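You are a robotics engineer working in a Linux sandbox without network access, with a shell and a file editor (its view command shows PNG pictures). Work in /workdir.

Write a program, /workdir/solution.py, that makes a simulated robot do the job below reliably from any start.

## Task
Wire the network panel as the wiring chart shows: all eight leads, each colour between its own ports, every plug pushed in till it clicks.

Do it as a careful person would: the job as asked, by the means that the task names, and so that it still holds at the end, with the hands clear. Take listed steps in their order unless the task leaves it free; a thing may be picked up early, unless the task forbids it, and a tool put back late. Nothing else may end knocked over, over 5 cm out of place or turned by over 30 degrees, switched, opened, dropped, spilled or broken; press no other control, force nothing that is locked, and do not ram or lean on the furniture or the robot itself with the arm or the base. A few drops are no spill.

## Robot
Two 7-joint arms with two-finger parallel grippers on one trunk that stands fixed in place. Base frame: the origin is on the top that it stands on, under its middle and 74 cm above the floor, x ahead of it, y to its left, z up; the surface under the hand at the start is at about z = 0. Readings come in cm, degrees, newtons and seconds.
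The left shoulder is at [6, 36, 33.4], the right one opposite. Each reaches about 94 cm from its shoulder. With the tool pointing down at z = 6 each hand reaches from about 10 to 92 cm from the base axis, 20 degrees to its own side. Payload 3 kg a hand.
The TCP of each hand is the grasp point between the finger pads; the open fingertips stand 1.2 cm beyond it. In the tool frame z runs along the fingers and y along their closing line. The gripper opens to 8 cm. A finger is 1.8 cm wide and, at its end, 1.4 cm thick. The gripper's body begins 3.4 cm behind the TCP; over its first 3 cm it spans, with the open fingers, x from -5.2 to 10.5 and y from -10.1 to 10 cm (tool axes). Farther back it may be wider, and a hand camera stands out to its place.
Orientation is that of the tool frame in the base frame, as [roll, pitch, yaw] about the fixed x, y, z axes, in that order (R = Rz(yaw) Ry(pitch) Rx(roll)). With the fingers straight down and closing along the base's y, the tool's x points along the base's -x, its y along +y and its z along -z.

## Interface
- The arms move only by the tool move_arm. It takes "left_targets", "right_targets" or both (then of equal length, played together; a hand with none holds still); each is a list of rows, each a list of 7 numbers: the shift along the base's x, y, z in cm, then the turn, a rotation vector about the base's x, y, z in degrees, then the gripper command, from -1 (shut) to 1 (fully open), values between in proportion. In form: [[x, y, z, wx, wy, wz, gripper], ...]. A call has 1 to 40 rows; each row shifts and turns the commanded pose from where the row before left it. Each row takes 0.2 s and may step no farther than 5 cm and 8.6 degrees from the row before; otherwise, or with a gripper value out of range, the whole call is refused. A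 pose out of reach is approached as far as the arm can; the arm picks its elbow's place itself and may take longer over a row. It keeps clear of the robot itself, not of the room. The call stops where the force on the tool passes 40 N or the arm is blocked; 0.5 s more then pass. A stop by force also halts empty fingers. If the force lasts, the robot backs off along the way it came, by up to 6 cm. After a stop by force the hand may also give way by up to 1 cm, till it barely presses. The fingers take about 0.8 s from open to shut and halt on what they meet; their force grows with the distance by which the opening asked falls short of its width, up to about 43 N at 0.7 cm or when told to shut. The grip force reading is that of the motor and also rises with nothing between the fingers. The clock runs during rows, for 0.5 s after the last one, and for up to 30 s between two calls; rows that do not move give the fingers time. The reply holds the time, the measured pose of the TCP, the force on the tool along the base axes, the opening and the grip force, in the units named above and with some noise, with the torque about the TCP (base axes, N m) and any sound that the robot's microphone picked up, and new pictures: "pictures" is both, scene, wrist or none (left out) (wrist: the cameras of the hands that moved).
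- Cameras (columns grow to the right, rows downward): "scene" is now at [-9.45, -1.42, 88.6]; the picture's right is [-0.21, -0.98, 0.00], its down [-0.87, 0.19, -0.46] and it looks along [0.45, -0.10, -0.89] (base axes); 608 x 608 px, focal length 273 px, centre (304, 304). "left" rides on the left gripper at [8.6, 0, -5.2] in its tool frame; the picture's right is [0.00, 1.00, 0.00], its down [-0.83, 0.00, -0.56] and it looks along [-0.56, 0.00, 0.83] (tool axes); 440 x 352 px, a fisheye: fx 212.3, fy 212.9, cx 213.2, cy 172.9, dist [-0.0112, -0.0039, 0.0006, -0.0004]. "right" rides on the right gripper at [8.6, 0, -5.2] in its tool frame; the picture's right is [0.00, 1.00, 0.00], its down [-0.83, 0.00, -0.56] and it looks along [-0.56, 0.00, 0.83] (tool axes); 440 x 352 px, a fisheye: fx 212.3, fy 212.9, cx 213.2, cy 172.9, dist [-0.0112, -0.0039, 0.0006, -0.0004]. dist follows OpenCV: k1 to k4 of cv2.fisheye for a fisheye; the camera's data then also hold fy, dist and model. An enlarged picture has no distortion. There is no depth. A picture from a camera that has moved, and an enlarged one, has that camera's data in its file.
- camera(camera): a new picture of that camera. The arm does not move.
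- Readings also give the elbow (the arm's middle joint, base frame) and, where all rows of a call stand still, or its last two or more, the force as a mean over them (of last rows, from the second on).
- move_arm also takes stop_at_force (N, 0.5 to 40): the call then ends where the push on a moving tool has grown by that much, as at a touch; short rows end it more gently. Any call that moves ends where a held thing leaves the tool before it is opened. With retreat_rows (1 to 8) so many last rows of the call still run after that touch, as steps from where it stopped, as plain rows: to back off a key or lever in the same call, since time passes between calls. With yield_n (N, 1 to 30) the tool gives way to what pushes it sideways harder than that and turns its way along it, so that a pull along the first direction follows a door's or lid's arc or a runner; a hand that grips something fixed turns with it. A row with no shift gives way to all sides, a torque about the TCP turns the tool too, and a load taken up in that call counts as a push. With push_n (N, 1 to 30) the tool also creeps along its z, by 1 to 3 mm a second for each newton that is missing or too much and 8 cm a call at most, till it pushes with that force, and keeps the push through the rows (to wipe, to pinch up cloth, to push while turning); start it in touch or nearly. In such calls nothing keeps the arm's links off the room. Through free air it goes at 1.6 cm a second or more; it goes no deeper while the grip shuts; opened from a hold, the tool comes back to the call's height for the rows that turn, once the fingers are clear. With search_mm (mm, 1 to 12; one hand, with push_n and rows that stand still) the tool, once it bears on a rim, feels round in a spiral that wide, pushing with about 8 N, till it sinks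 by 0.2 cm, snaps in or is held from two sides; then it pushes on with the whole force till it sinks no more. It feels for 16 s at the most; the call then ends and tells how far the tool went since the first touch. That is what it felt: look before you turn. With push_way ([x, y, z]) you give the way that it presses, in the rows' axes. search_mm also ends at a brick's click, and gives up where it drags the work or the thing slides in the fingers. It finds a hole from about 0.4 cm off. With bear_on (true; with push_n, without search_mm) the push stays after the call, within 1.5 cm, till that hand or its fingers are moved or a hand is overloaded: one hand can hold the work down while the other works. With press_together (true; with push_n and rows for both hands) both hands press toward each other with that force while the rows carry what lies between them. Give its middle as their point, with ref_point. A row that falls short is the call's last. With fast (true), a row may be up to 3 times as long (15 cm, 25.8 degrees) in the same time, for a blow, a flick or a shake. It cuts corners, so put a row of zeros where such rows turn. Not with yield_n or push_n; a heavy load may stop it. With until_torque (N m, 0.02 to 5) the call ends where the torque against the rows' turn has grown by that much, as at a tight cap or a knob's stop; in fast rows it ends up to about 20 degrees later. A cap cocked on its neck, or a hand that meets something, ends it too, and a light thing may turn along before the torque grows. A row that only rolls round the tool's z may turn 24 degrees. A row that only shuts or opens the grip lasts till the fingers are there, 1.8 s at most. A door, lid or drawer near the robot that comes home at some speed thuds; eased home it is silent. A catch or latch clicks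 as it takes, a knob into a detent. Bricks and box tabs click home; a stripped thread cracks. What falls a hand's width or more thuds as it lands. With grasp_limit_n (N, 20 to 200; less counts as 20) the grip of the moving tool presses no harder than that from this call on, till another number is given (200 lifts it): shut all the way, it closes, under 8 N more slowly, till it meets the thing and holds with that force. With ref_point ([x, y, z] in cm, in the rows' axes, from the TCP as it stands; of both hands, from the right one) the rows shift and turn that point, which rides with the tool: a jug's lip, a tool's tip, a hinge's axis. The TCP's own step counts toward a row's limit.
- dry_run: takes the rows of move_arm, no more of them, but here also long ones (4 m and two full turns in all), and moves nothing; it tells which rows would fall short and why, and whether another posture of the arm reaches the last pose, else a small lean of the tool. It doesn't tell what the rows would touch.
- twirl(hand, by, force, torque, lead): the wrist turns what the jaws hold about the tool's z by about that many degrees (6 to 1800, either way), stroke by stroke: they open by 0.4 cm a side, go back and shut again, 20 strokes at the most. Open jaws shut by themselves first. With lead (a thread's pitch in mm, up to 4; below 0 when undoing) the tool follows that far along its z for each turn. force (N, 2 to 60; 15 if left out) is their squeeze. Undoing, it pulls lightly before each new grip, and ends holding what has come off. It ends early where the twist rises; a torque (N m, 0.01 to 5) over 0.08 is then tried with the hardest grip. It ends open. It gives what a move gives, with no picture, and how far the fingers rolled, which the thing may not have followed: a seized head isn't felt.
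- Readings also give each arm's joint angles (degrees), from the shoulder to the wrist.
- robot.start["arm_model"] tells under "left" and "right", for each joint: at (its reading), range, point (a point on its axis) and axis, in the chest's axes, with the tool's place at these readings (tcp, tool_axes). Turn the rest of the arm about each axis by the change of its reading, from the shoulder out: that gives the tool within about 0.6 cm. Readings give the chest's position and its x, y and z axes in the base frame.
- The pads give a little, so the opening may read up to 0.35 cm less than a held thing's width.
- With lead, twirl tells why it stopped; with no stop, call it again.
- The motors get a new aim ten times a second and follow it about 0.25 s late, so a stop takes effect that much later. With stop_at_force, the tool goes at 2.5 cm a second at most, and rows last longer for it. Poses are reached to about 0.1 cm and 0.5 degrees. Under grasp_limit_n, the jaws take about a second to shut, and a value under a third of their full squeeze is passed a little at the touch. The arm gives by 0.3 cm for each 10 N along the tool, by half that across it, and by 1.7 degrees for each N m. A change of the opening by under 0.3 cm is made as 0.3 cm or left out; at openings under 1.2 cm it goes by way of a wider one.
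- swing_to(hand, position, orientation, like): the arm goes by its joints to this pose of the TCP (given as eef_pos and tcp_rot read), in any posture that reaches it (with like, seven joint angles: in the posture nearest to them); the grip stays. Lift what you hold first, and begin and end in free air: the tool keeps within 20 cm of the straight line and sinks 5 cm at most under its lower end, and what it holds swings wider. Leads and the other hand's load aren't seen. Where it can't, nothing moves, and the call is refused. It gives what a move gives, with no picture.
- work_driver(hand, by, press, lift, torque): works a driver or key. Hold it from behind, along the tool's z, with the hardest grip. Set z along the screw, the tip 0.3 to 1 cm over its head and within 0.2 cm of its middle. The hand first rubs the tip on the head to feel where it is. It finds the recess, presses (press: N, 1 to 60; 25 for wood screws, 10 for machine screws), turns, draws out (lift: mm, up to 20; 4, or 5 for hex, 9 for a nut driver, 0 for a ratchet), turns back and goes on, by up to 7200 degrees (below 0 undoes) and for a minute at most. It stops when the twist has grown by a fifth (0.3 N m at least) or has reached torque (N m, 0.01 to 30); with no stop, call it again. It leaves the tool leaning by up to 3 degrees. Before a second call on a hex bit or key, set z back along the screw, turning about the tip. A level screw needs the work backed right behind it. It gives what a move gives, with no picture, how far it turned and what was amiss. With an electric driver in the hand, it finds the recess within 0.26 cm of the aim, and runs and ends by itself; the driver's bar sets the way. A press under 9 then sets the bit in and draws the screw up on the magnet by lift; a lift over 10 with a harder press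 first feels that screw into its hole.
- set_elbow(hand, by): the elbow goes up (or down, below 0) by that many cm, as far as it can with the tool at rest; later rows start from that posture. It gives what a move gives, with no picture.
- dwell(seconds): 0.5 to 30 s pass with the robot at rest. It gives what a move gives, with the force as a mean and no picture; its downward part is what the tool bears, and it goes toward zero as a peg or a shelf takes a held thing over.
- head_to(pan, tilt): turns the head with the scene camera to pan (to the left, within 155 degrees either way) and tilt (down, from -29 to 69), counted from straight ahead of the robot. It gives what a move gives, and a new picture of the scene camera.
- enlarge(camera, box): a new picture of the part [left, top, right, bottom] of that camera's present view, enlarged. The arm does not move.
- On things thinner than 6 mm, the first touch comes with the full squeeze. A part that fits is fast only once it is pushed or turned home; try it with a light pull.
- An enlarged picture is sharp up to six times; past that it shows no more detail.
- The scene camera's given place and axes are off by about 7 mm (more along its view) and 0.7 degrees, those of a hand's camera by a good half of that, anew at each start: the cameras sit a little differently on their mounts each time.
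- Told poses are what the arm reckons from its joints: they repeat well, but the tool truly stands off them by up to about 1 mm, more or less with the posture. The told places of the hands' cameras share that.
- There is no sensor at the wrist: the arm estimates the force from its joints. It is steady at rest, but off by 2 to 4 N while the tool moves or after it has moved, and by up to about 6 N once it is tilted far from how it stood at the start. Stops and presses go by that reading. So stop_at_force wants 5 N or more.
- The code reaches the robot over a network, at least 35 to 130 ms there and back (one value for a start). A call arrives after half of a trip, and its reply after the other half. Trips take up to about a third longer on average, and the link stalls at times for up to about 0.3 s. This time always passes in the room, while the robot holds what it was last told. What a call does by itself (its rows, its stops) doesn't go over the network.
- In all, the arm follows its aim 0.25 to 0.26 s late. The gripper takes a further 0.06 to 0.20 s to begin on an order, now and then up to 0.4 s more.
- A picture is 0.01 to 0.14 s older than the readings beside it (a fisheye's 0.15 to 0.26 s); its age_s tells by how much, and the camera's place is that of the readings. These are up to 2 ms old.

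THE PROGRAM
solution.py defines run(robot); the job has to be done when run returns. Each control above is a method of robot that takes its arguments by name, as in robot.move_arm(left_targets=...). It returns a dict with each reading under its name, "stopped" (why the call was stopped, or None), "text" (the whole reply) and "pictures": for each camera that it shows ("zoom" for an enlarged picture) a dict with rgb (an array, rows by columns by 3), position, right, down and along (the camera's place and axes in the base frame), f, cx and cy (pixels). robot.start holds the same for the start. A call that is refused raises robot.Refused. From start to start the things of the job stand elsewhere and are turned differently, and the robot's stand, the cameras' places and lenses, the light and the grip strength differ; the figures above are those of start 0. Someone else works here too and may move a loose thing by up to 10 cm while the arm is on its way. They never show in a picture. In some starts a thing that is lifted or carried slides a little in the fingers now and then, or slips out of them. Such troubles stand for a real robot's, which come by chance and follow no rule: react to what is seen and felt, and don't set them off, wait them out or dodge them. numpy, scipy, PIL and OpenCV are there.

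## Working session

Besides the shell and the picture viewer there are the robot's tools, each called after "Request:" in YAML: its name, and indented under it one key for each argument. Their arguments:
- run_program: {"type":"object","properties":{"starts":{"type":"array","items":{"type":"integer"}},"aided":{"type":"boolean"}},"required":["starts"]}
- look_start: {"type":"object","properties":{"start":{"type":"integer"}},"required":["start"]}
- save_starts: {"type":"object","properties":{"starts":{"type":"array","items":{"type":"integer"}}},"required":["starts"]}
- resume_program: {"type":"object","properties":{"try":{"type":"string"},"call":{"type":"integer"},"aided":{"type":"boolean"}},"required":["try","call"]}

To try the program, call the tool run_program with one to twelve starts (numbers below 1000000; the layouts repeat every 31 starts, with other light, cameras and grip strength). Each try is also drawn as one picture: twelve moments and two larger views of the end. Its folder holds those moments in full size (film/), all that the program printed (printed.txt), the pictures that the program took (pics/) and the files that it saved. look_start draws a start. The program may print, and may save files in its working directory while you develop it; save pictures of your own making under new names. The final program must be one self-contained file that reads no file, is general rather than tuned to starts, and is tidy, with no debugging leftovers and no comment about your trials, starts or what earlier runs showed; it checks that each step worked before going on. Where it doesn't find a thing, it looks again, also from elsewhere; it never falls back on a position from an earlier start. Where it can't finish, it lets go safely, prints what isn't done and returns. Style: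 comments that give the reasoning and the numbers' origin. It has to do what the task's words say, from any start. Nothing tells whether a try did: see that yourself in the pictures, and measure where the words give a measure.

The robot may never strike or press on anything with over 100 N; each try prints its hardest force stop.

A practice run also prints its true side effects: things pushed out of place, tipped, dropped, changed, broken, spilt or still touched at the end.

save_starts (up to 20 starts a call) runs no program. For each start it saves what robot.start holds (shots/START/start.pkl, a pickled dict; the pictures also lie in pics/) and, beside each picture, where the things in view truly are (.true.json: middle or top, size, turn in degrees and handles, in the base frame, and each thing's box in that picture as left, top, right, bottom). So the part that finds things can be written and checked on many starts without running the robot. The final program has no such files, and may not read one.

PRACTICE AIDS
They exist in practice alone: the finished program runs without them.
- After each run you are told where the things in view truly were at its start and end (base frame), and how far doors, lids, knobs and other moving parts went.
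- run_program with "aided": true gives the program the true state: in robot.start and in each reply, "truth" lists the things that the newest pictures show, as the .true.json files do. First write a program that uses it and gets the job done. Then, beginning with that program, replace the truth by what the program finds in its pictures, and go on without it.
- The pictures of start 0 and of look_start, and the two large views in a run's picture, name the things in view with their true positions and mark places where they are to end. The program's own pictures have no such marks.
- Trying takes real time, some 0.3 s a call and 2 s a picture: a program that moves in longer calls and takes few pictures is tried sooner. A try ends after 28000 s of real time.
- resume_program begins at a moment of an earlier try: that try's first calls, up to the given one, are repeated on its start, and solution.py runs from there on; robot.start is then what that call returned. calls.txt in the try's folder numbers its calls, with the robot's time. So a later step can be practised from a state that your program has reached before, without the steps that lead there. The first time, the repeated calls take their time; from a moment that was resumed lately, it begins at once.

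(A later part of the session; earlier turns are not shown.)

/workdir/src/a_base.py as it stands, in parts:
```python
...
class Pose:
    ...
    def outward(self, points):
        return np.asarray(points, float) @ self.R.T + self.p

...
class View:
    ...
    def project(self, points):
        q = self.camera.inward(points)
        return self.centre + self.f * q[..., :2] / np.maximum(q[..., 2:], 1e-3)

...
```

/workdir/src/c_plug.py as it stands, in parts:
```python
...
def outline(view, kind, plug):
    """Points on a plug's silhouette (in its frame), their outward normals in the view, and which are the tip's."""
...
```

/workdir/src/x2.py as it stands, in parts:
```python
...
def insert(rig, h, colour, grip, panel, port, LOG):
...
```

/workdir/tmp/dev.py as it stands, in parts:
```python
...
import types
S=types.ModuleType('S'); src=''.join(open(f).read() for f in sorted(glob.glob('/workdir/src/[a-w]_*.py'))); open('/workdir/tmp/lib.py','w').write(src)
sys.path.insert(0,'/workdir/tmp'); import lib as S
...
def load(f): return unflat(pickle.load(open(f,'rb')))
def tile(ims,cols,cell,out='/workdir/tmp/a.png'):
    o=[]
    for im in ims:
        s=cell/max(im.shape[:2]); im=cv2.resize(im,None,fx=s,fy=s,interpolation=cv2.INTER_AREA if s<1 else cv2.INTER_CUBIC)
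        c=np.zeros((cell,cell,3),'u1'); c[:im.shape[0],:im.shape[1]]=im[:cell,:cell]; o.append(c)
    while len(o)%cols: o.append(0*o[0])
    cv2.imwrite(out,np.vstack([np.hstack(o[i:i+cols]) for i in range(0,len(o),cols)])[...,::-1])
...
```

```bash
cd /workdir; for s in 7 3 5; do echo "--- $s"; grep -v "text:\|no reach\|swing\|short" runs/019_start$s/printed.txt | cut -c1-150 | head -48; done
```

```text
--- 7
[25s c14] calib left True [-0.27 -0.17  1.4  -0.34 -0.08 -0.48] [ 32.05 -14.11   3.37] [1.01 1.03 0.96] [-0.3, -20.6, -20.5, 140.9, -8.1, 58.9, -105.4
[43s c25] calib right True [ 0.05  0.02  0.41 -0.03 -0.52 -0.04] [ 32.14 -14.01   3.27] [1.03 1.04 0.94] [-5.2, -20.1, -16.0, 140.9, -6.1, 58.9, -107.
[43s c25] chart [22.  -1.7 -3.4] 7.0 -0.7 21.5 stage [44.  15.9  0. ]
[43s c25] == ROUTER LAN 1 left lan 7
[43s c25] == DOORBELL LAN right lan across -83
[54s c33]  gripped right lan [ 46.6 -37.9   1.6] moved [-1.2  0.5  0. ] 1.4 [0.74, 0.48]
[67s c41]  hang left [-0.3 -0.4 13.4] ax[-2. -4.] hd95 [0.29, 0.6] [0.6, 0.3, 0.29, 0.29, 0.25, 0.31]
[73s c45]   shut 1.44 side -1
[85s c53]  hang right [-0.3  0.7 13. ] ax[-2.  7.] hd-81 [0.6] [0.57, 0.6, 0.38, 0.36, 0.31, 0.53]
[97s c58]   shut 1.21 side 1
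[108s c62]   grip left a32.8 tcp[ 0.39  0.   -2.36] [0.6, 0.24, 0.61]
[112s c64]    press 20  off [-0.1  -0.08] depth 1.34 [ 0.5 -0.8 -0.3] SNAP
[122s c69]   grip right a33.4 tcp[ 0.48  0.   -2.39] [0.44, 0.25, 0.44]
[126s c71]    press 20  off [0.07 0.16] depth 0.05 [ 0.  -0.8  0.1] 
[132s c72]    press 20 search off [ 0.32 -0.07] depth 1.26 [1.1 2.7 1. ] SNAP
[139s c76] == SUPPLY B left power 62
[139s c76] == ROUTER POWER right power 7
[149s c84]  gripped left power [51.  25.2  1.6] moved [-0.   0.8  0. ] 1.05 [0.82, 0.49, 0.36]
[161s c90]  hang right [-0.3 -0.9 13.6] ax[-2.  3.] hd-83 [0.67] [0.67]
[167s c94]   shut 1.09 side 1
[180s c104]  hang left [-0.6 -0.3 12.3] ax[-3. -6.] hd80 [0.51, 0.55] [0.55]
[186s c108]   shut 1.09 side 1
[193s c112]   grip right a33.1 tcp[ 0.34  0.   -2.42] [0.38, 0.13, 0.38]
[197s c114]    press 20  off [ 0.19 -0.04] depth -0.08 [-0.9 -0.2  0.1] 
[214s c115]    press 20 search off [-0.01  0.03] depth 0.69 [-1.1 -0.2  0. ] 
[216s c116]    press 28  off [0.23 0.07] depth 1.72 [-0.4  0.7 -0.5] 
[224s c120]   grip right a33.1 tcp[ 0.34  0.   -2.42] [0.2, 0.15, 0.2]
[227s c122]    press 20  off [0.1  0.01] depth 1.72 [-0.   0.   0.5] 
[230s c123]    press 28  off [0.1  0.01] depth 1.72 [-0.1 -0.1  0.5] 
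[238s c127]   grip right a33.1 tcp[ 0.34  0.   -2.42] [0.2, 0.15, 0.19]
[241s c129]    press 20  off [-0.04 -0.14] depth 1.7 [ 0.2 -0.1 -0.3] 
[243s c130]    press 28  off [-0.03 -0.14] depth 1.7 [ 0.2  0.  -0.3] 
[268s c139]  laid out
[284s c149]  gripped left power [44.2 21.2  1.6] moved [ 0.5  0.7 -0.1] 1.05 [0.69, 0.5, 0.45]
[297s c157]  hang right [-0.3 -0.9 13.3] ax[-2.  2.] hd-113 [0.37, 0.88] [0.88]
[303s c161]   shut 1.09 side 1
[316s c171]  hang left [-0.6 -0.2 13. ] ax[-3. -5.] hd109 [0.52, 0.57] [0.57]
[322s c175]   shut 1.09 side 1
[330s c179]   grip right a32.8 tcp[ 0.28  0.   -2.1 ] [0.48, 0.31, 0.25]
[333s c181]    press 20  off [-0.1  -0.05] depth 0.93 [-0.2 -0.2  0.1] SNAP
[342s c185]   grip left a33.0 tcp[ 0.33  0.   -2.44] [0.59, 0.17, 0.59]
[345s c187]    press 20  off [-0.1   0.02] depth 0.97 [-0.3 -0.3  0. ] SNAP
[354s c191] == SUPPLY C left power 62
[354s c191] == LOCK HUB POWER right power 7
[365s c199]  gripped right power [ 34.8 -45.8   1.3] moved [-1.  -0.1 -0.3] 1.05 [0.71, 0.58, 0.52]
[381s c208]  hang left [-0.2  0.4 13.7] ax[-3. -3.] hd125 [0.5, 0.65] [0.65]
[387s c212]   shut 1.09 side -1
[398s c220]  hang right [-0.5  0.2 12.7] ax[-2.  7.] hd-91 [0.84] [0.84]
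--- 3
[25s c14] calib left True [ 0.03 -0.27 -0.12 -0.31 -0.16 -0.33] [ 32.81 -13.1    3.32] [1.03 1.   0.98] [12.0, -23.0, -31.9, 141.0, -14.1, 59.4, -100.
[43s c25] calib right True [ 0.5  -0.09  0.34 -0.05 -0.08  0.  ] [ 32.71 -13.08   3.32] [1.09 0.99 0.93] [-6.1, -20.3, -15.0, 141.1, -6.2, 58.9, -107.
[43s c25] chart [22.7 -2.8 -3.3] 3.8 3.8 21.2 stage [44.  16.9  0. ]
[43s c25] == ROUTER LAN 1 left lan 4
[43s c25] == DOORBELL LAN right lan 3
[55s c33]  gripped right lan [ 48.  -38.    1.6] moved [-1.4  0.6  0.1] 1.41 [0.8, 0.5]
[69s c41]  hang left [ 0.3 -0.8 13.4] ax[-0. -5.] hd97 [0.42, 0.66] [0.66, 0.4, 0.31, 0.33, 0.33, 0.39]
[75s c45]   shut 1.46 side -1
[86s c53]  hang right [-0.6  0.6 13.1] ax[-3.  7.] hd-82 [0.63] [0.63, 0.63, 0.36, 0.34, 0.37, 0.62]
[92s c57]   shut 1.43 side -1
[100s c61]   grip left a33.1 tcp[ 0.12  0.   -2.15] [0.68, 0.33, 0.29]
[104s c63]    press 20  off [0.02 0.01] depth 0.04 [-0.5  0.1 -0.1] 
[107s c64]    press 20 search off [-0.24 -0.14] depth 1.34 [ 0.4 -0.1  0. ] SNAP
[117s c68]   grip right a32.8 tcp[ 0.33  0.   -2.37] [0.64, 0.05, 0.63]
[121s c70]    press 20  off [-0.06  0.1 ] depth 0.06 [-1.2 -0.8  0.1] 
[128s c71]    press 20 search off [ 0.02 -0.21] depth 1.31 [ 0.3  1.  -0.6] SNAP
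[136s c75] == SUPPLY B left power 4
[136s c75] == ROUTER POWER right power 3
[147s c83]  gripped right power [ 45.4 -45.    1.8] moved [-1.3  0.7  0.3] 1.06 [0.63, 0.56, 0.32]
[159s c89]  hang left [-0.1 -0.4 12.7] ax[-3. -5.] hd88 [0.67] [0.67]
[165s c93]   shut 1.11 side -1
[176s c101]  hang right [-0.6  0.5 13.5] ax[-5.  6.] hd-92 [0.88] [0.88]
[182s c105]   shut 1.09 side -1
[189s c109]   grip right a33.1 tcp[ 0.44  0.   -2.48] [0.29, 0.25, 0.31]
[193s c111]    press 20  off [-0.03 -0.08] depth 1.0 [-0.2 -0.7  0.1] SNAP
black lead: the plug sits too deep in the fingers
[224s c122] heard: pop
[224s c122]  unplugged
black lead: no plug was seen hanging still
black lead: no plug was seen hanging still
black lead: no plug was seen hanging still
[295s c171]  laid out
black lead: it does not lie where it seemed to
[319s c186]  gripped right power [ 42.2 -53.3   1.5] moved [-0.5  0.3 -0.1] 1.05 [0.79, 0.72, 0.51]
the black lead could not be plugged in
not plugged in: MODEM LAN, MODEM POWER, SUPPLY A, SUPPLY B, SUPPLY C, SUPPLY D, DOORBELL POWER, THERMOSTAT USB, ROUTER USB, ROUTER WAN, ROUTER POWER, 
--- 5
[23s c14] calib left True [-0.24 -0.41 -0.3   0.15 -0.03  0.5 ] [33.22  1.45  3.27] [0.96 1.02 1.02] [3.7, -21.2, -24.1, 140.9, -9.9, 59.0, -103.8]
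[43s c26] calib right True [ 0.14 -0.38  0.58 -0.37  0.07 -0.37] [33.35  1.5   3.39] [1.03 1.01 0.97] [0.9, -21.0, -21.6, 141.3, -9.0, 58.3, -104.7]
[43s c26] chart [24.8 -2.2 -3.3] 6.3 7.2 15.8 stage [44 29  0]
[43s c26] == ROUTER LAN 1 left lan 6
[43s c26] == DOORBELL LAN right lan 6
[54s c34]  gripped right lan [ 54.5 -23.3   1.5] moved [-1.5  0.  -0. ] 1.4 [0.87, 0.54]
[69s c44]  hang left [-0.3 -0.3 13.3] ax[-1. -4.] hd94 [0.31, 0.53, 0.61] [0.61, 0.61, 0.32, 0.31, 0.36, 0.51]
[75s c48]   shut 1.43 side -1
[86s c56]  hang right [-0.2 -0.3 12.9] ax[-3.  4.] hd-81 [0.67] [0.67, 0.66, 0.33, 0.36, 0.4, 0.54]
[92s c60]   shut 1.43 side -1
[100s c64]   grip left a32.9 tcp[ 0.46  0.   -2.22] [0.62, 0.25, 0.62]
[103s c66]    press 20  off [ 0.06 -0.01] depth 1.25 [-0.1 -0.2 -0.1] SNAP
[114s c71]   grip right a33.5 tcp[ 0.41  0.   -2.29] [0.42, 0.16, 0.43]
[117s c73]    press 20  off [ 0.05 -0.04] depth 0.01 [ 0.2 -1.4  0.2] 
[123s c74]    press 20 search off [0.43 0.05] depth 0.87 [0.3 1.5 0.3] 
[126s c75]    press 28  off [0.42 0.03] depth 1.28 [0.3 1.4 0.2] SNAP
[137s c79] == SUPPLY B left power 6
[137s c79] == ROUTER POWER right power 6
[148s c87]  gripped right power [ 55.4 -31.7   1.5] moved [-0.6 -0.1 -0. ] 1.05 [0.81, 0.5]
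[160s c95]  hang left [ 0.   0.4 13.1] ax[-1. -1.] hd104 [0.37, 0.71] [0.71]
[167s c99]   shut 1.11 side -1
[180s c107]  hang right [-0.5  0.4 12.7] ax[-3.  5.] hd-94 [0.68] [0.68]
[186s c111]   shut 1.08 side -1
[193s c115]   grip right a33.0 tcp[ 0.25  0.   -2.05] [0.23, 0.12, 0.23]
[196s c117]    press 20  off [0.19 0.05] depth 0.64 [-0.3 -0.   0.1] SNAP
[211s c122]   grip left a33.0 tcp[ 0.31  0.   -2.11] [0.33, 0.2, 0.25]
[215s c124]    press 20  off [ 0.11 -0.02] depth -0.09 [-0.3 -0.1 -0. ] 
[219s c125]    press 20 search off [0.47 0.06] depth 0.88 [0.1 1.  0.4] SNAP
[226s c128] == SUPPLY C left power 6
[226s c128] == LOCK HUB POWER right power 6
[235s c136]  gripped right power [ 40.3 -42.8   1.5] moved [-0.7 -0.1 -0. ] 1.05 [0.84, 0.53, 0.38]
[251s c146]  hang left [ 0.2 -0.4 13. ] ax[-1. -3.] hd103 [0.55, 0.58, 0.65] [0.65]
[256s c150]   shut 1.11 side -1
[268s c158]  hang right [-0.5  0.6 12.9] ax[-3.  7.] hd-105 [0.66] [0.66]
[274s c162]   shut 1.08 side 1
[281s c166]   grip right a32.9 tcp[ 0.32  0.   -2.04] [0.5, 0.19, 0.14]
[284s c168]    press 20  off [-0.08  0.03] depth 0.59 [-0.1 -0.5  0.3] 
[286s c169]    press 28  off [-0.06  0.03] depth 1.0 [ 0.1 -0.5  0.3] SNAP
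[301s c174]   grip left a32.9 tcp[ 0.28  0.   -2.22] [0.52, 0.21, 0.52]
[305s c176]    press 20  off [-0.04  0.07] depth 0.98 [-0.9 -0.  -0.3] SNAP
[313s c180] == MODEM POWER left power 6
[313s c180] == SUPPLY A right power 6
[324s c194] STOP stopped in row 2 (right hand): the force on the tool changed by as much as was asked; the commanded pose now l
black lead: the fingers came down on something
[345s c215] STOP stopped in row 4 (left hand): the force on the tool changed by as much as was asked; the commanded pose now li
[346s c216]  gripped left None [35.9 42.8  1.5] moved [1.2 1.7 0.4] 0.24 [0.99, 0.96, 0.95]
[350s c217] heard: thud, thud
[350s c217] STOP stopped in row 17 (left hand): the held thing left the tool; the commanded pose is now the measured one
```

```bash
cd /workdir && cat > tmp/t12.py <<'E'
import sys; sys.path.insert(0,'/workdir/tmp')
from dev import *
# usage: run tags(comma) from to cols cell
L=load(f'/workdir/runs/{sys.argv[1]}/log.pkl')['log']; tags=sys.argv[2].split(','); a,b=int(sys.argv[3]),int(sys.argv[4]); ims=[]
for e in L:
    if a<=e['n']<=b and (e['tag'] in tags or tags==['all']):
        v=e['view']; im=v.rgb.copy()
        if e['fits']:
            k,g,p,q=max(e['fits'],key=lambda f:f[3])
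            for c in v.project(p.outward(outline(v,k,p)[0])): cv2.circle(im,(int(c[0]),int(c[1])),1,(255,0,255),-1)
        for kind,sp in e.get('spots',[]):
            for sc,s in sp[:8]:
                c,d=v.project(np.array([s.p,s.outward([2,0,0])])).astype(int); col=(255,0,255) if kind else (0,255,255)
                cv2.arrowedLine(im,tuple(map(int,c)),tuple(map(int,d)),col,2); cv2.putText(im,f"{sc:.2f}",(int(c[0])+6,int(c[1])),0,.6,col,2)
        cv2.putText(im,f"c{e['n']} {e['tag']} {e['name']}",(3,28),0,im.shape[0]/650,(255,255,0),2); ims.append(im)
print(len(ims)); tile(ims,int(sys.argv[5]),int(sys.argv[6]),out='/workdir/tmp/'+(sys.argv[7] if len(sys.argv)>7 else 'a')+'.png')
E
python tmp/t12.py 019_start7 done,run 0 999 2 700
```

```text
4
```

View /workdir/tmp/a.png

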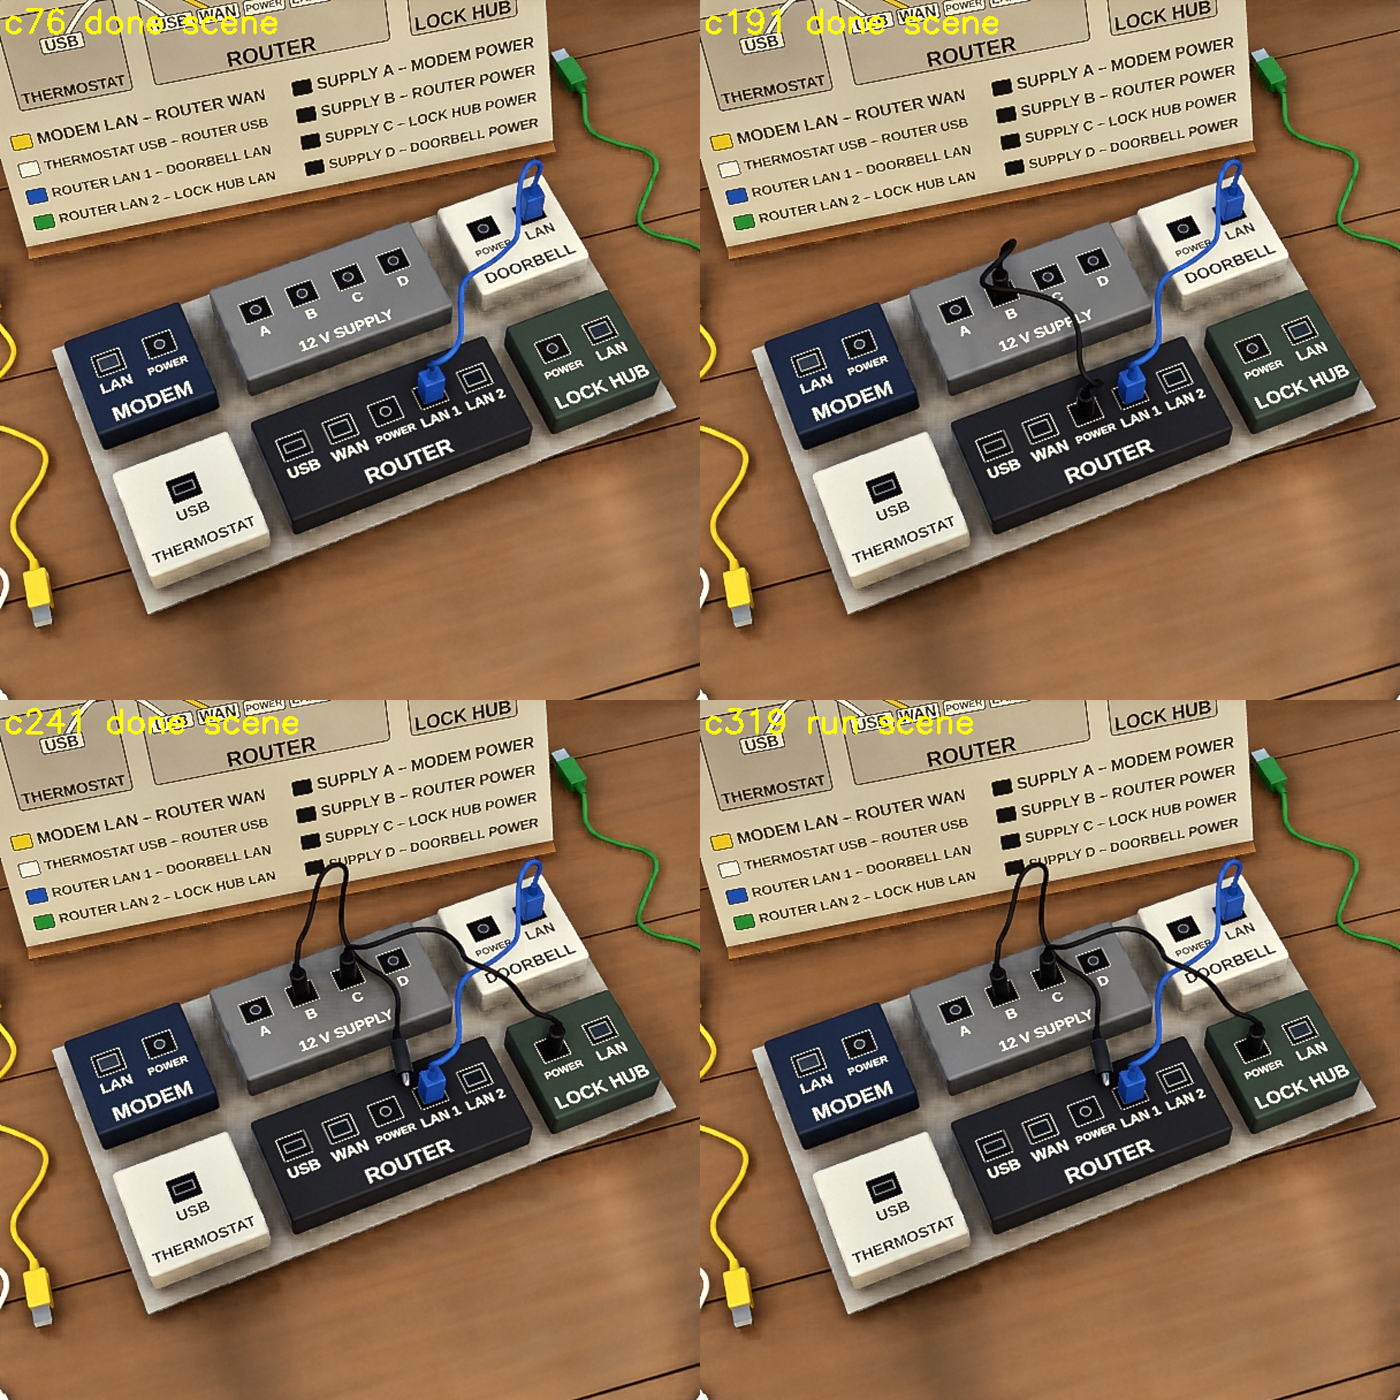

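```bash
cd /workdir && python tmp/t12.py 019_start7 check_grip 100 240 4 375 a; python tmp/t12.py 019_start7 pick,grip_lying,see_hanging 241 320 5 320 b; grep -n "" runs/019_start7/printed.txt | sed -n 28,48p | cut -c1-260
```

```text
7
30
28:[193s c112]   grip right a33.1 tcp[ 0.34  0.   -2.42] [0.38, 0.13, 0.38]
29:[197s c114]    press 20  off [ 0.19 -0.04] depth -0.08 [-0.9 -0.2  0.1] 
30:[214s c115]    press 20 search off [-0.01  0.03] depth 0.69 [-1.1 -0.2  0. ] 
31:[216s c116]    press 28  off [0.23 0.07] depth 1.72 [-0.4  0.7 -0.5] 
32:[217s c117]   text: right joints allow a turn about the tool's z of: [300.0, -40.0]
33:[217s c117] short right [ 32.7 -14.    7.8] [-0.3 -0.1 -0.9] [-0. -0. -0.] [38.5, 13.6, -3.9, 145.9, 18.7, 51.3, -168.2]
34:black lead: a hand fell short of its aim
35:[224s c120]   grip right a33.1 tcp[ 0.34  0.   -2.42] [0.2, 0.15, 0.2]
36:[227s c122]    press 20  off [0.1  0.01] depth 1.72 [-0.   0.   0.5] 
37:[230s c123]    press 28  off [0.1  0.01] depth 1.72 [-0.1 -0.1  0.5] 
38:[231s c124]   text: right joints allow a turn about the tool's z of: [300.0, -40.0]
39:[231s c124] short right [ 32.6 -14.    7.8] [-0.3 -0.2 -0.8] [0. 0. 0.] [37.9, 13.9, -4.0, 145.4, 19.9, 52.6, -168.8]
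40:black lead: a hand fell short of its aim
41:[238s c127]   grip right a33.1 tcp[ 0.34  0.   -2.42] [0.2, 0.15, 0.19]
42:[241s c129]    press 20  off [-0.04 -0.14] depth 1.7 [ 0.2 -0.1 -0.3] 
43:[243s c130]    press 28  off [-0.03 -0.14] depth 1.7 [ 0.2  0.  -0.3] 
44:[245s c131]   text: right joints allow a turn about the tool's z of: [300.0, -40.0]
45:[245s c131] short right [ 32.4 -13.8   7.8] [-0.3 -0.3 -0.9] [ 0.  1. -0.] [37.6, 14.1, -3.5, 145.4, 19.9, 52.8, -169.6]
46:black lead: a hand fell short of its aim
47:[258s c136] swing left
48:[268s c139]  laid out
```

View /workdir/tmp/a.png

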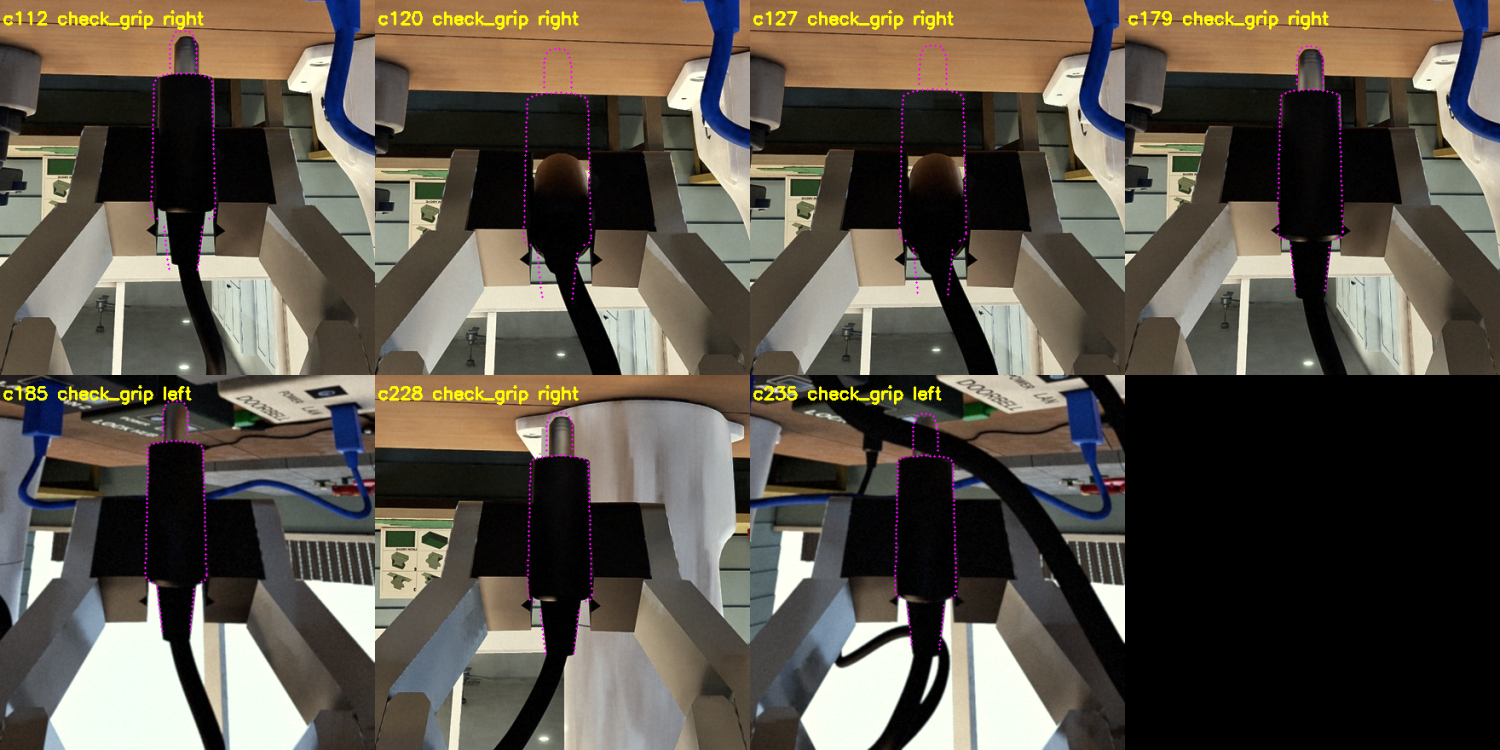

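View /workdir/tmp/b.png

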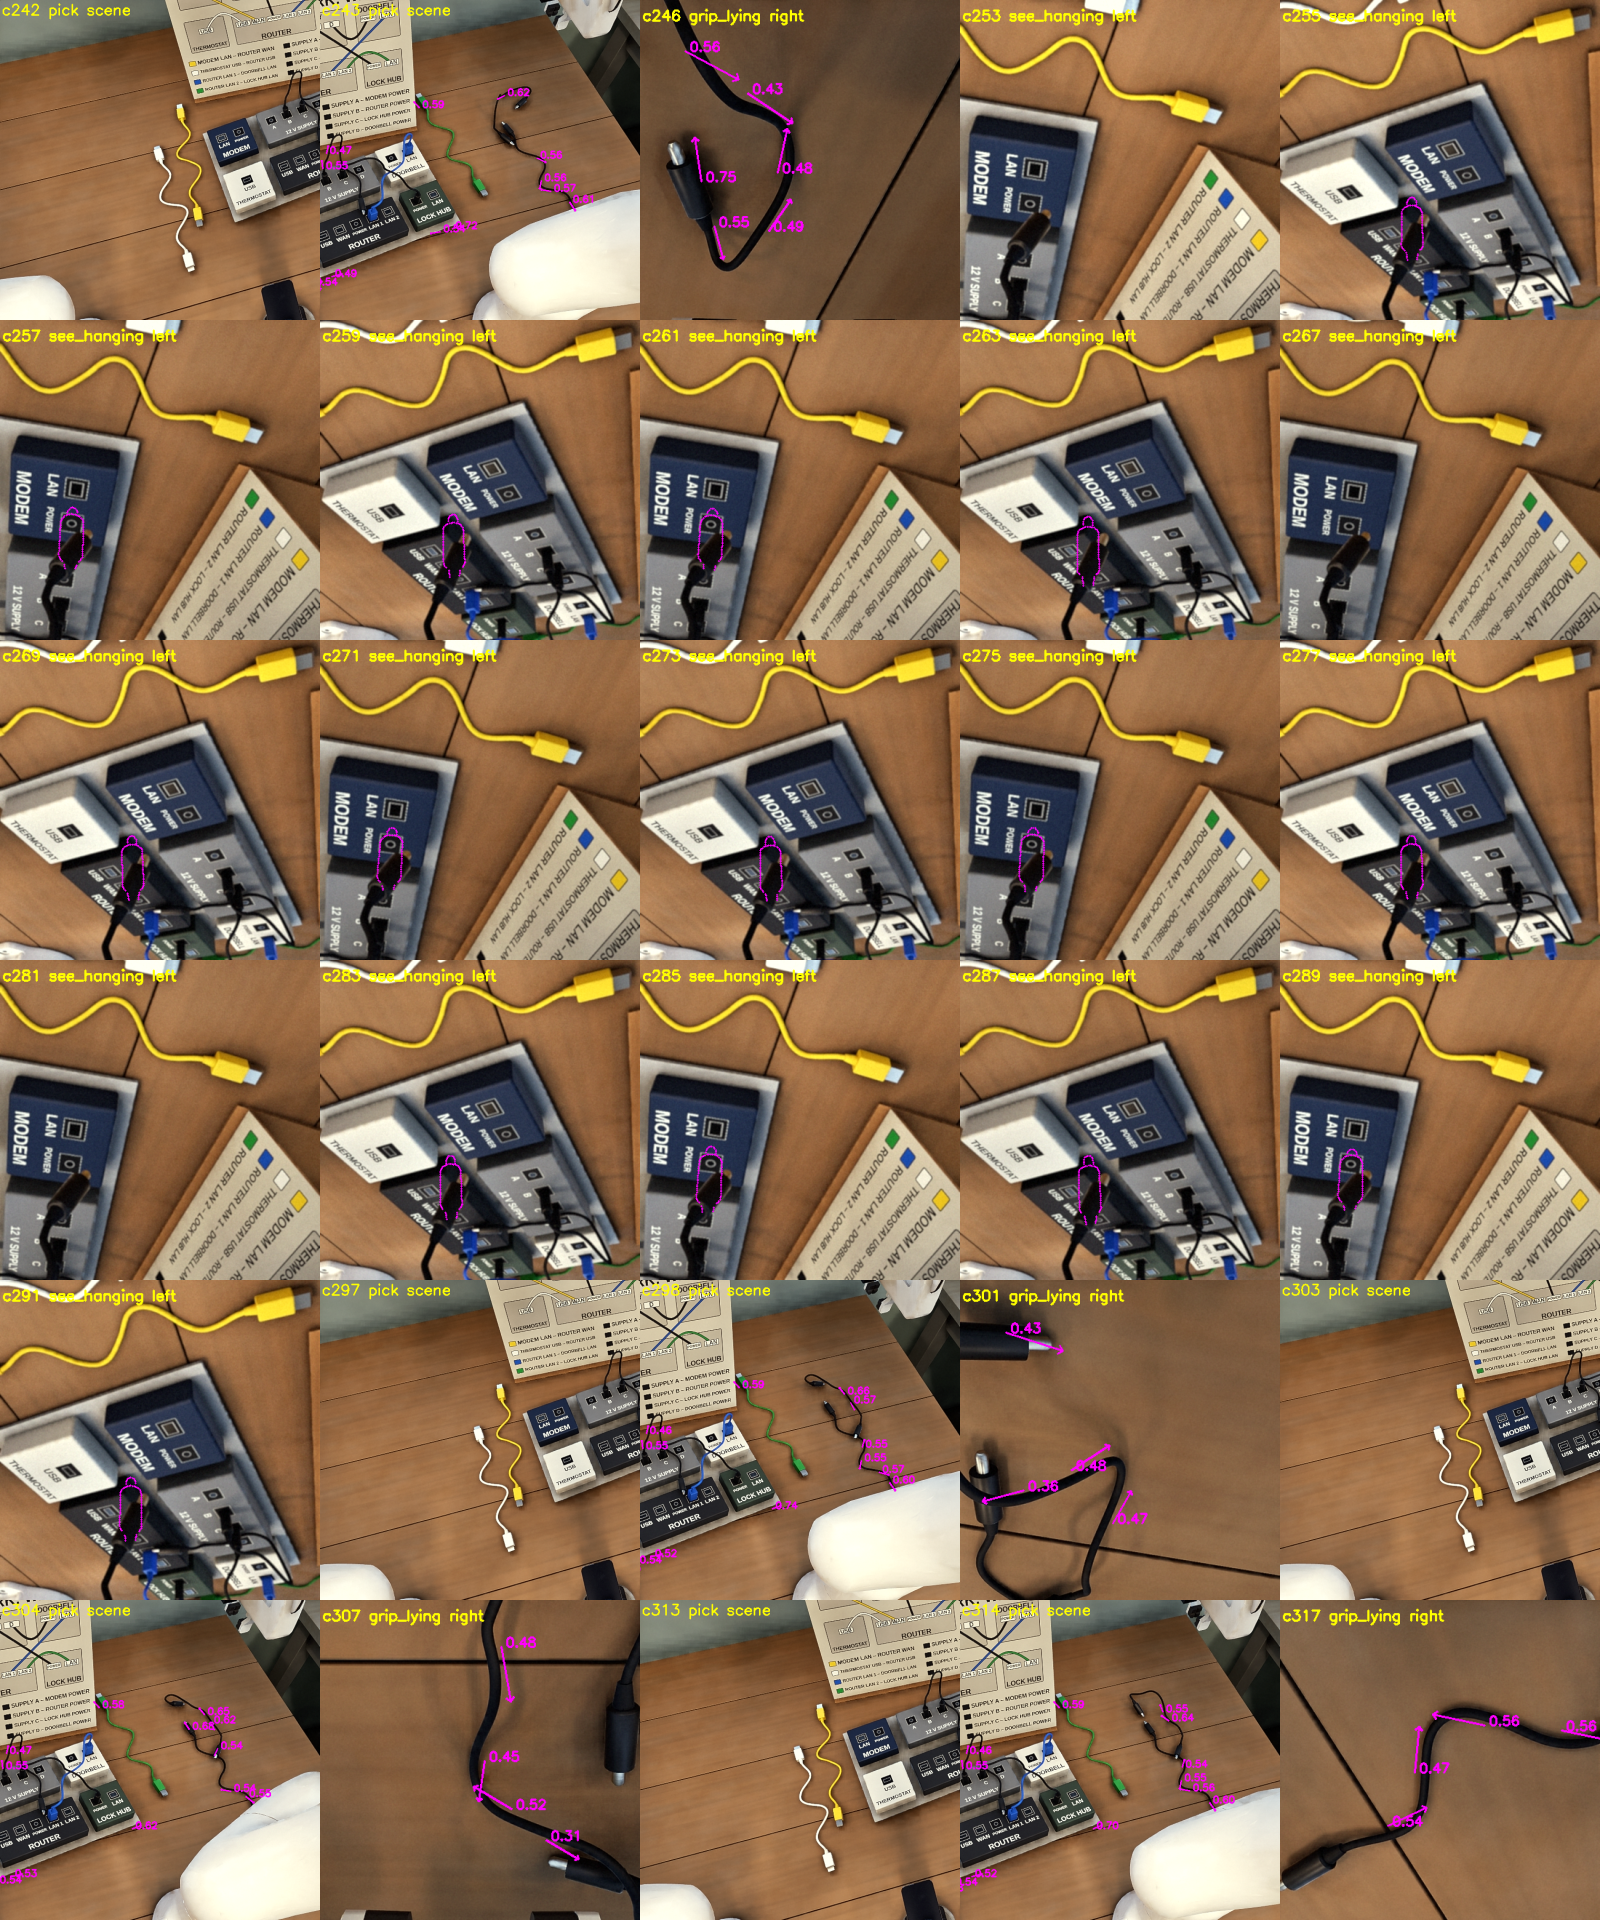

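```bash
cd /workdir && python tmp/t12.py 019_start3 check_grip,shut,see_hanging,done 74 130 5 300 a; python tmp/t12.py 019_start5 pick,grip_lying,done 178 240 4 400 b; grep -v "no reach" runs/019_start5/printed.txt | sed -n '/c180/,$p' | cut -c1-200 | head -16
```

```text
12
15
[313s c180] == MODEM POWER left power 6
[313s c180] == SUPPLY A right power 6
[324s c194] STOP stopped in row 2 (right hand): the force on the tool changed by as much as was asked; the commanded pose now l
[324s c194]   text: right joints allow a turn about the tool's z of: [50.0, -40.0] | stopped in row 2 (right hand): the force on the tool changed by as much as was asked; the commanded pose now lies o
[324s c194] short right [23.5 33.7  1.5] [-0.1  0.   1. ] [-0. -0.  0.] [54.1, 59.2, 28.5, 80.3, -33.1, 48.9, -81.4]
black lead: the fingers came down on something
[333s c196] swing right
[345s c215] STOP stopped in row 4 (left hand): the force on the tool changed by as much as was asked; the commanded pose now li
[345s c215]   text: left joints allow a turn about the tool's z of: [180.0, -150.0] | stopped in row 4 (left hand): the force on the tool changed by as much as was asked; the commanded pose now lies o
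[345s c215] short left [35.9 42.8  1.1] [ 0.  -0.   0.4] [-0. -0.  0.] [-109.7, -41.3, 121.3, 158.5, 94.6, 34.6, -34.0]
[346s c216]  gripped left None [35.9 42.8  1.5] moved [1.2 1.7 0.4] 0.24 [0.99, 0.96, 0.95]
[350s c217] heard: thud, thud
[350s c217] STOP stopped in row 17 (left hand): the held thing left the tool; the commanded pose is now the measured one
[350s c217]   text: left joints allow a turn about the tool's z of: [240.0, -200.0] | heard: thud, thud | stopped in row 17 (left hand): the held thing left the tool; the commanded pose is now the mea
[350s c217] short left [34.  41.4 30. ] [1.5 1.  4.4] [  0.  -0. 152.] [-52.5, -56.5, 33.8, 155.9, 28.2, 77.4, -47.4]
black lead: stopped in row 17 (left hand): the held thing left the tool; the commanded pose is now the measured one
```

View /workdir/tmp/a.png

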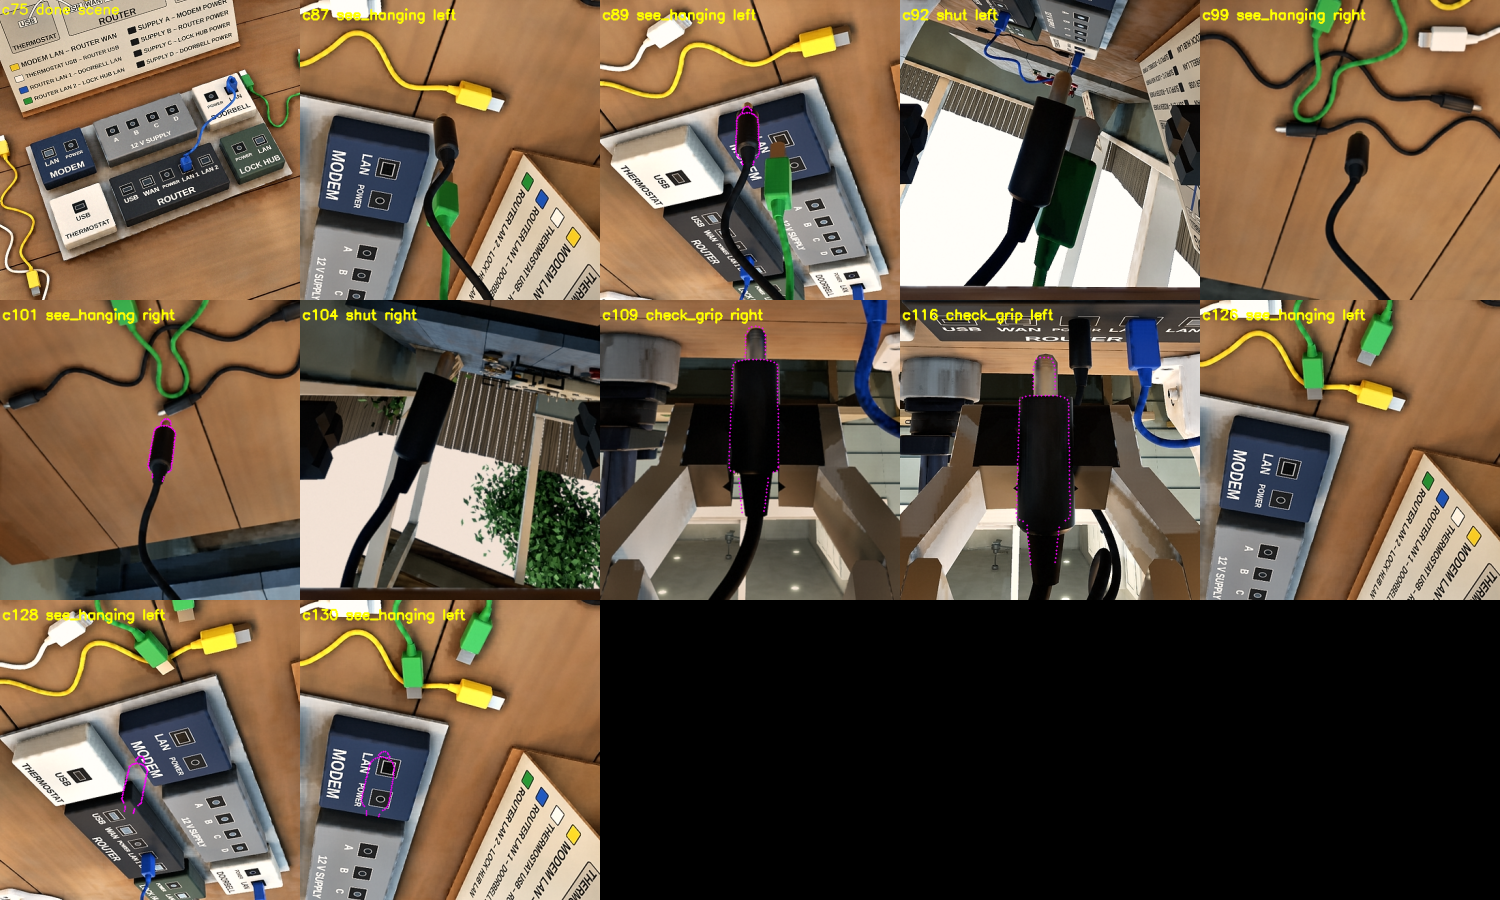

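View /workdir/tmp/b.png

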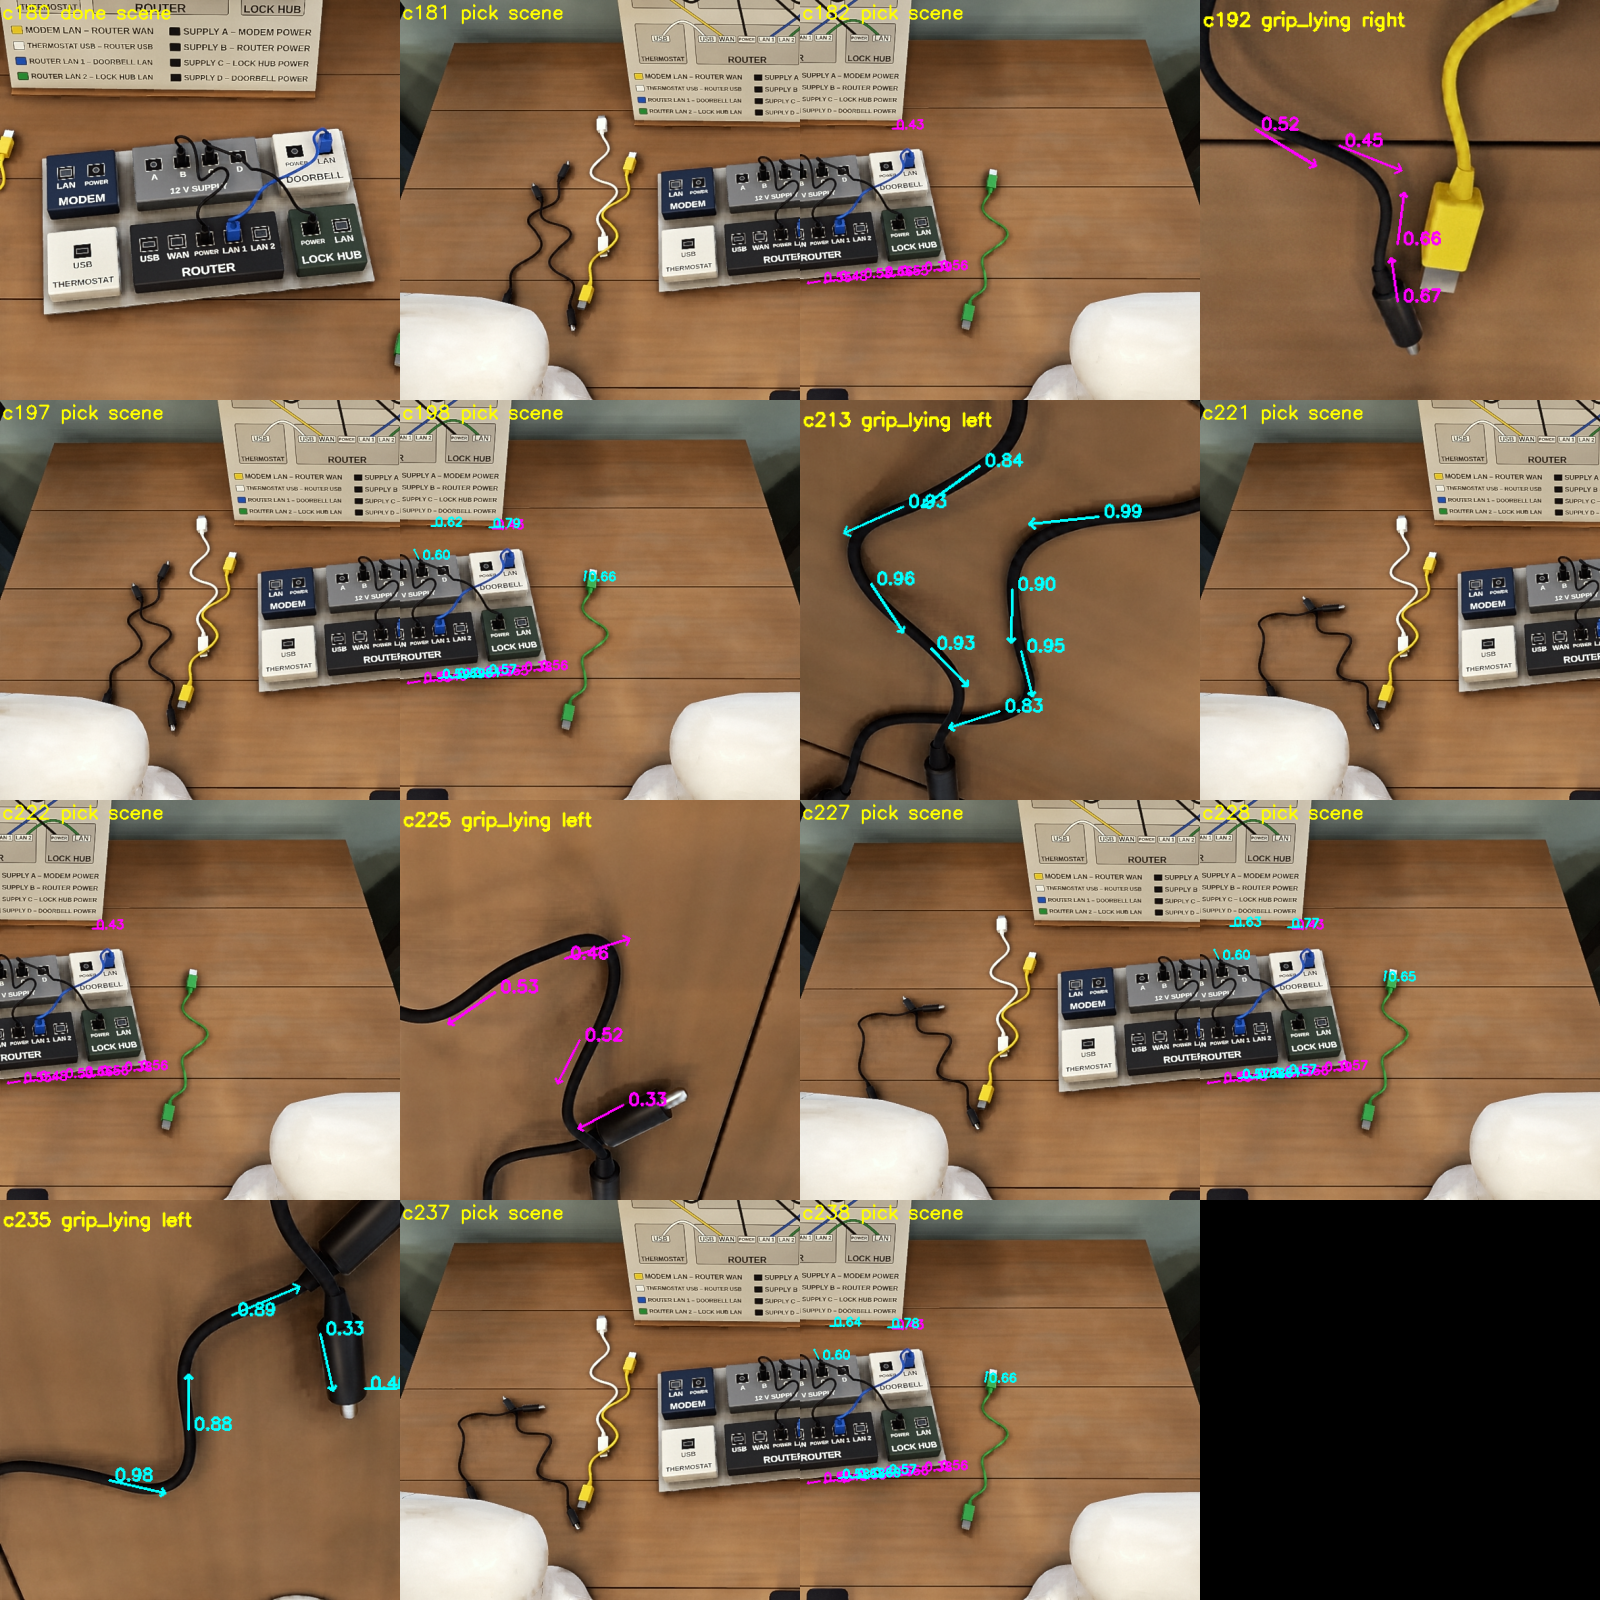

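```bash
cd /workdir && ls runs/019_start3/film; python - <<'E'
import cv2,glob,numpy as np
fs=sorted(glob.glob('runs/019_start3/film/*.png'))
ims=[cv2.imread(f) for f in fs[5:11]]
print(ims[0].shape)
ims=[cv2.resize(i[90:360,90:400],None,fx=1.7,fy=1.7,interpolation=cv2.INTER_CUBIC) for i in ims]
cv2.imwrite('tmp/a.png',np.vstack([np.hstack(ims[:3]),np.hstack(ims[3:6])]))
E
python - <<'E'
import sys; sys.path.insert(0,'/workdir/tmp')
from dev import *
L=load('/workdir/runs/019_start3/log.pkl')['log']
print({(e['tag'],e['name'],e['view'].rgb.shape,round(e['view'].f)) for e in L if e['n']<100})
E
```

```text
00_0s.png
01_23s.png
02_50s.png
03_69s.png
04_86s.png
05_107s.png
06_136s.png
07_165s.png
08_195s.png
09_232s.png
10_290s.png
11_329s.png
(400, 640, 3)
{('calibrate', 'right', (440, 440, 3), 328), ('see_hanging', 'right', (440, 440, 3), 677), ('calibrate', 'left', (440, 440, 3), 324), ('see_hanging', 'right', (440, 440, 3), 762), ('grip_lying', 'right', (440, 440, 3), 572), ('shut', 'right', (440, 440, 3), 430), ('check_grip', 'right', (440, 440, 3), 558), ('pick', 'scene', (608, 608, 3), 867), ('calibrate', 'left', (440, 440, 3), 305), ('done', 'scene', (608, 608, 3), 1203), ('see_hanging', 'left', (440, 440, 3), 682), ('calibrate', 'left', (440, 440, 3), 381), ('calibrate', 'right', (440, 440, 3), 403), ('grip_lying', 'right', (440, 440, 3), 571), ('shut', 'left', (440, 440, 3), 464), ('calibrate', 'right', (440, 440, 3), 308), ('see_hanging', 'left', (440, 440, 3), 770), ('see_hanging', 'left', (440, 440, 3), 773), ('calibrate', 'right', (440, 440, 3), 384), ('calibrate', 'left', (440, 440, 3), 307), ('pick', 'scene', (608, 608, 3), 945), ('survey', 'scene', (608, 608, 3), 540), ('check_grip', 'left', (440, 440, 3), 599), ('calibrate', 'left', (440, 440, 3), 401)}
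```

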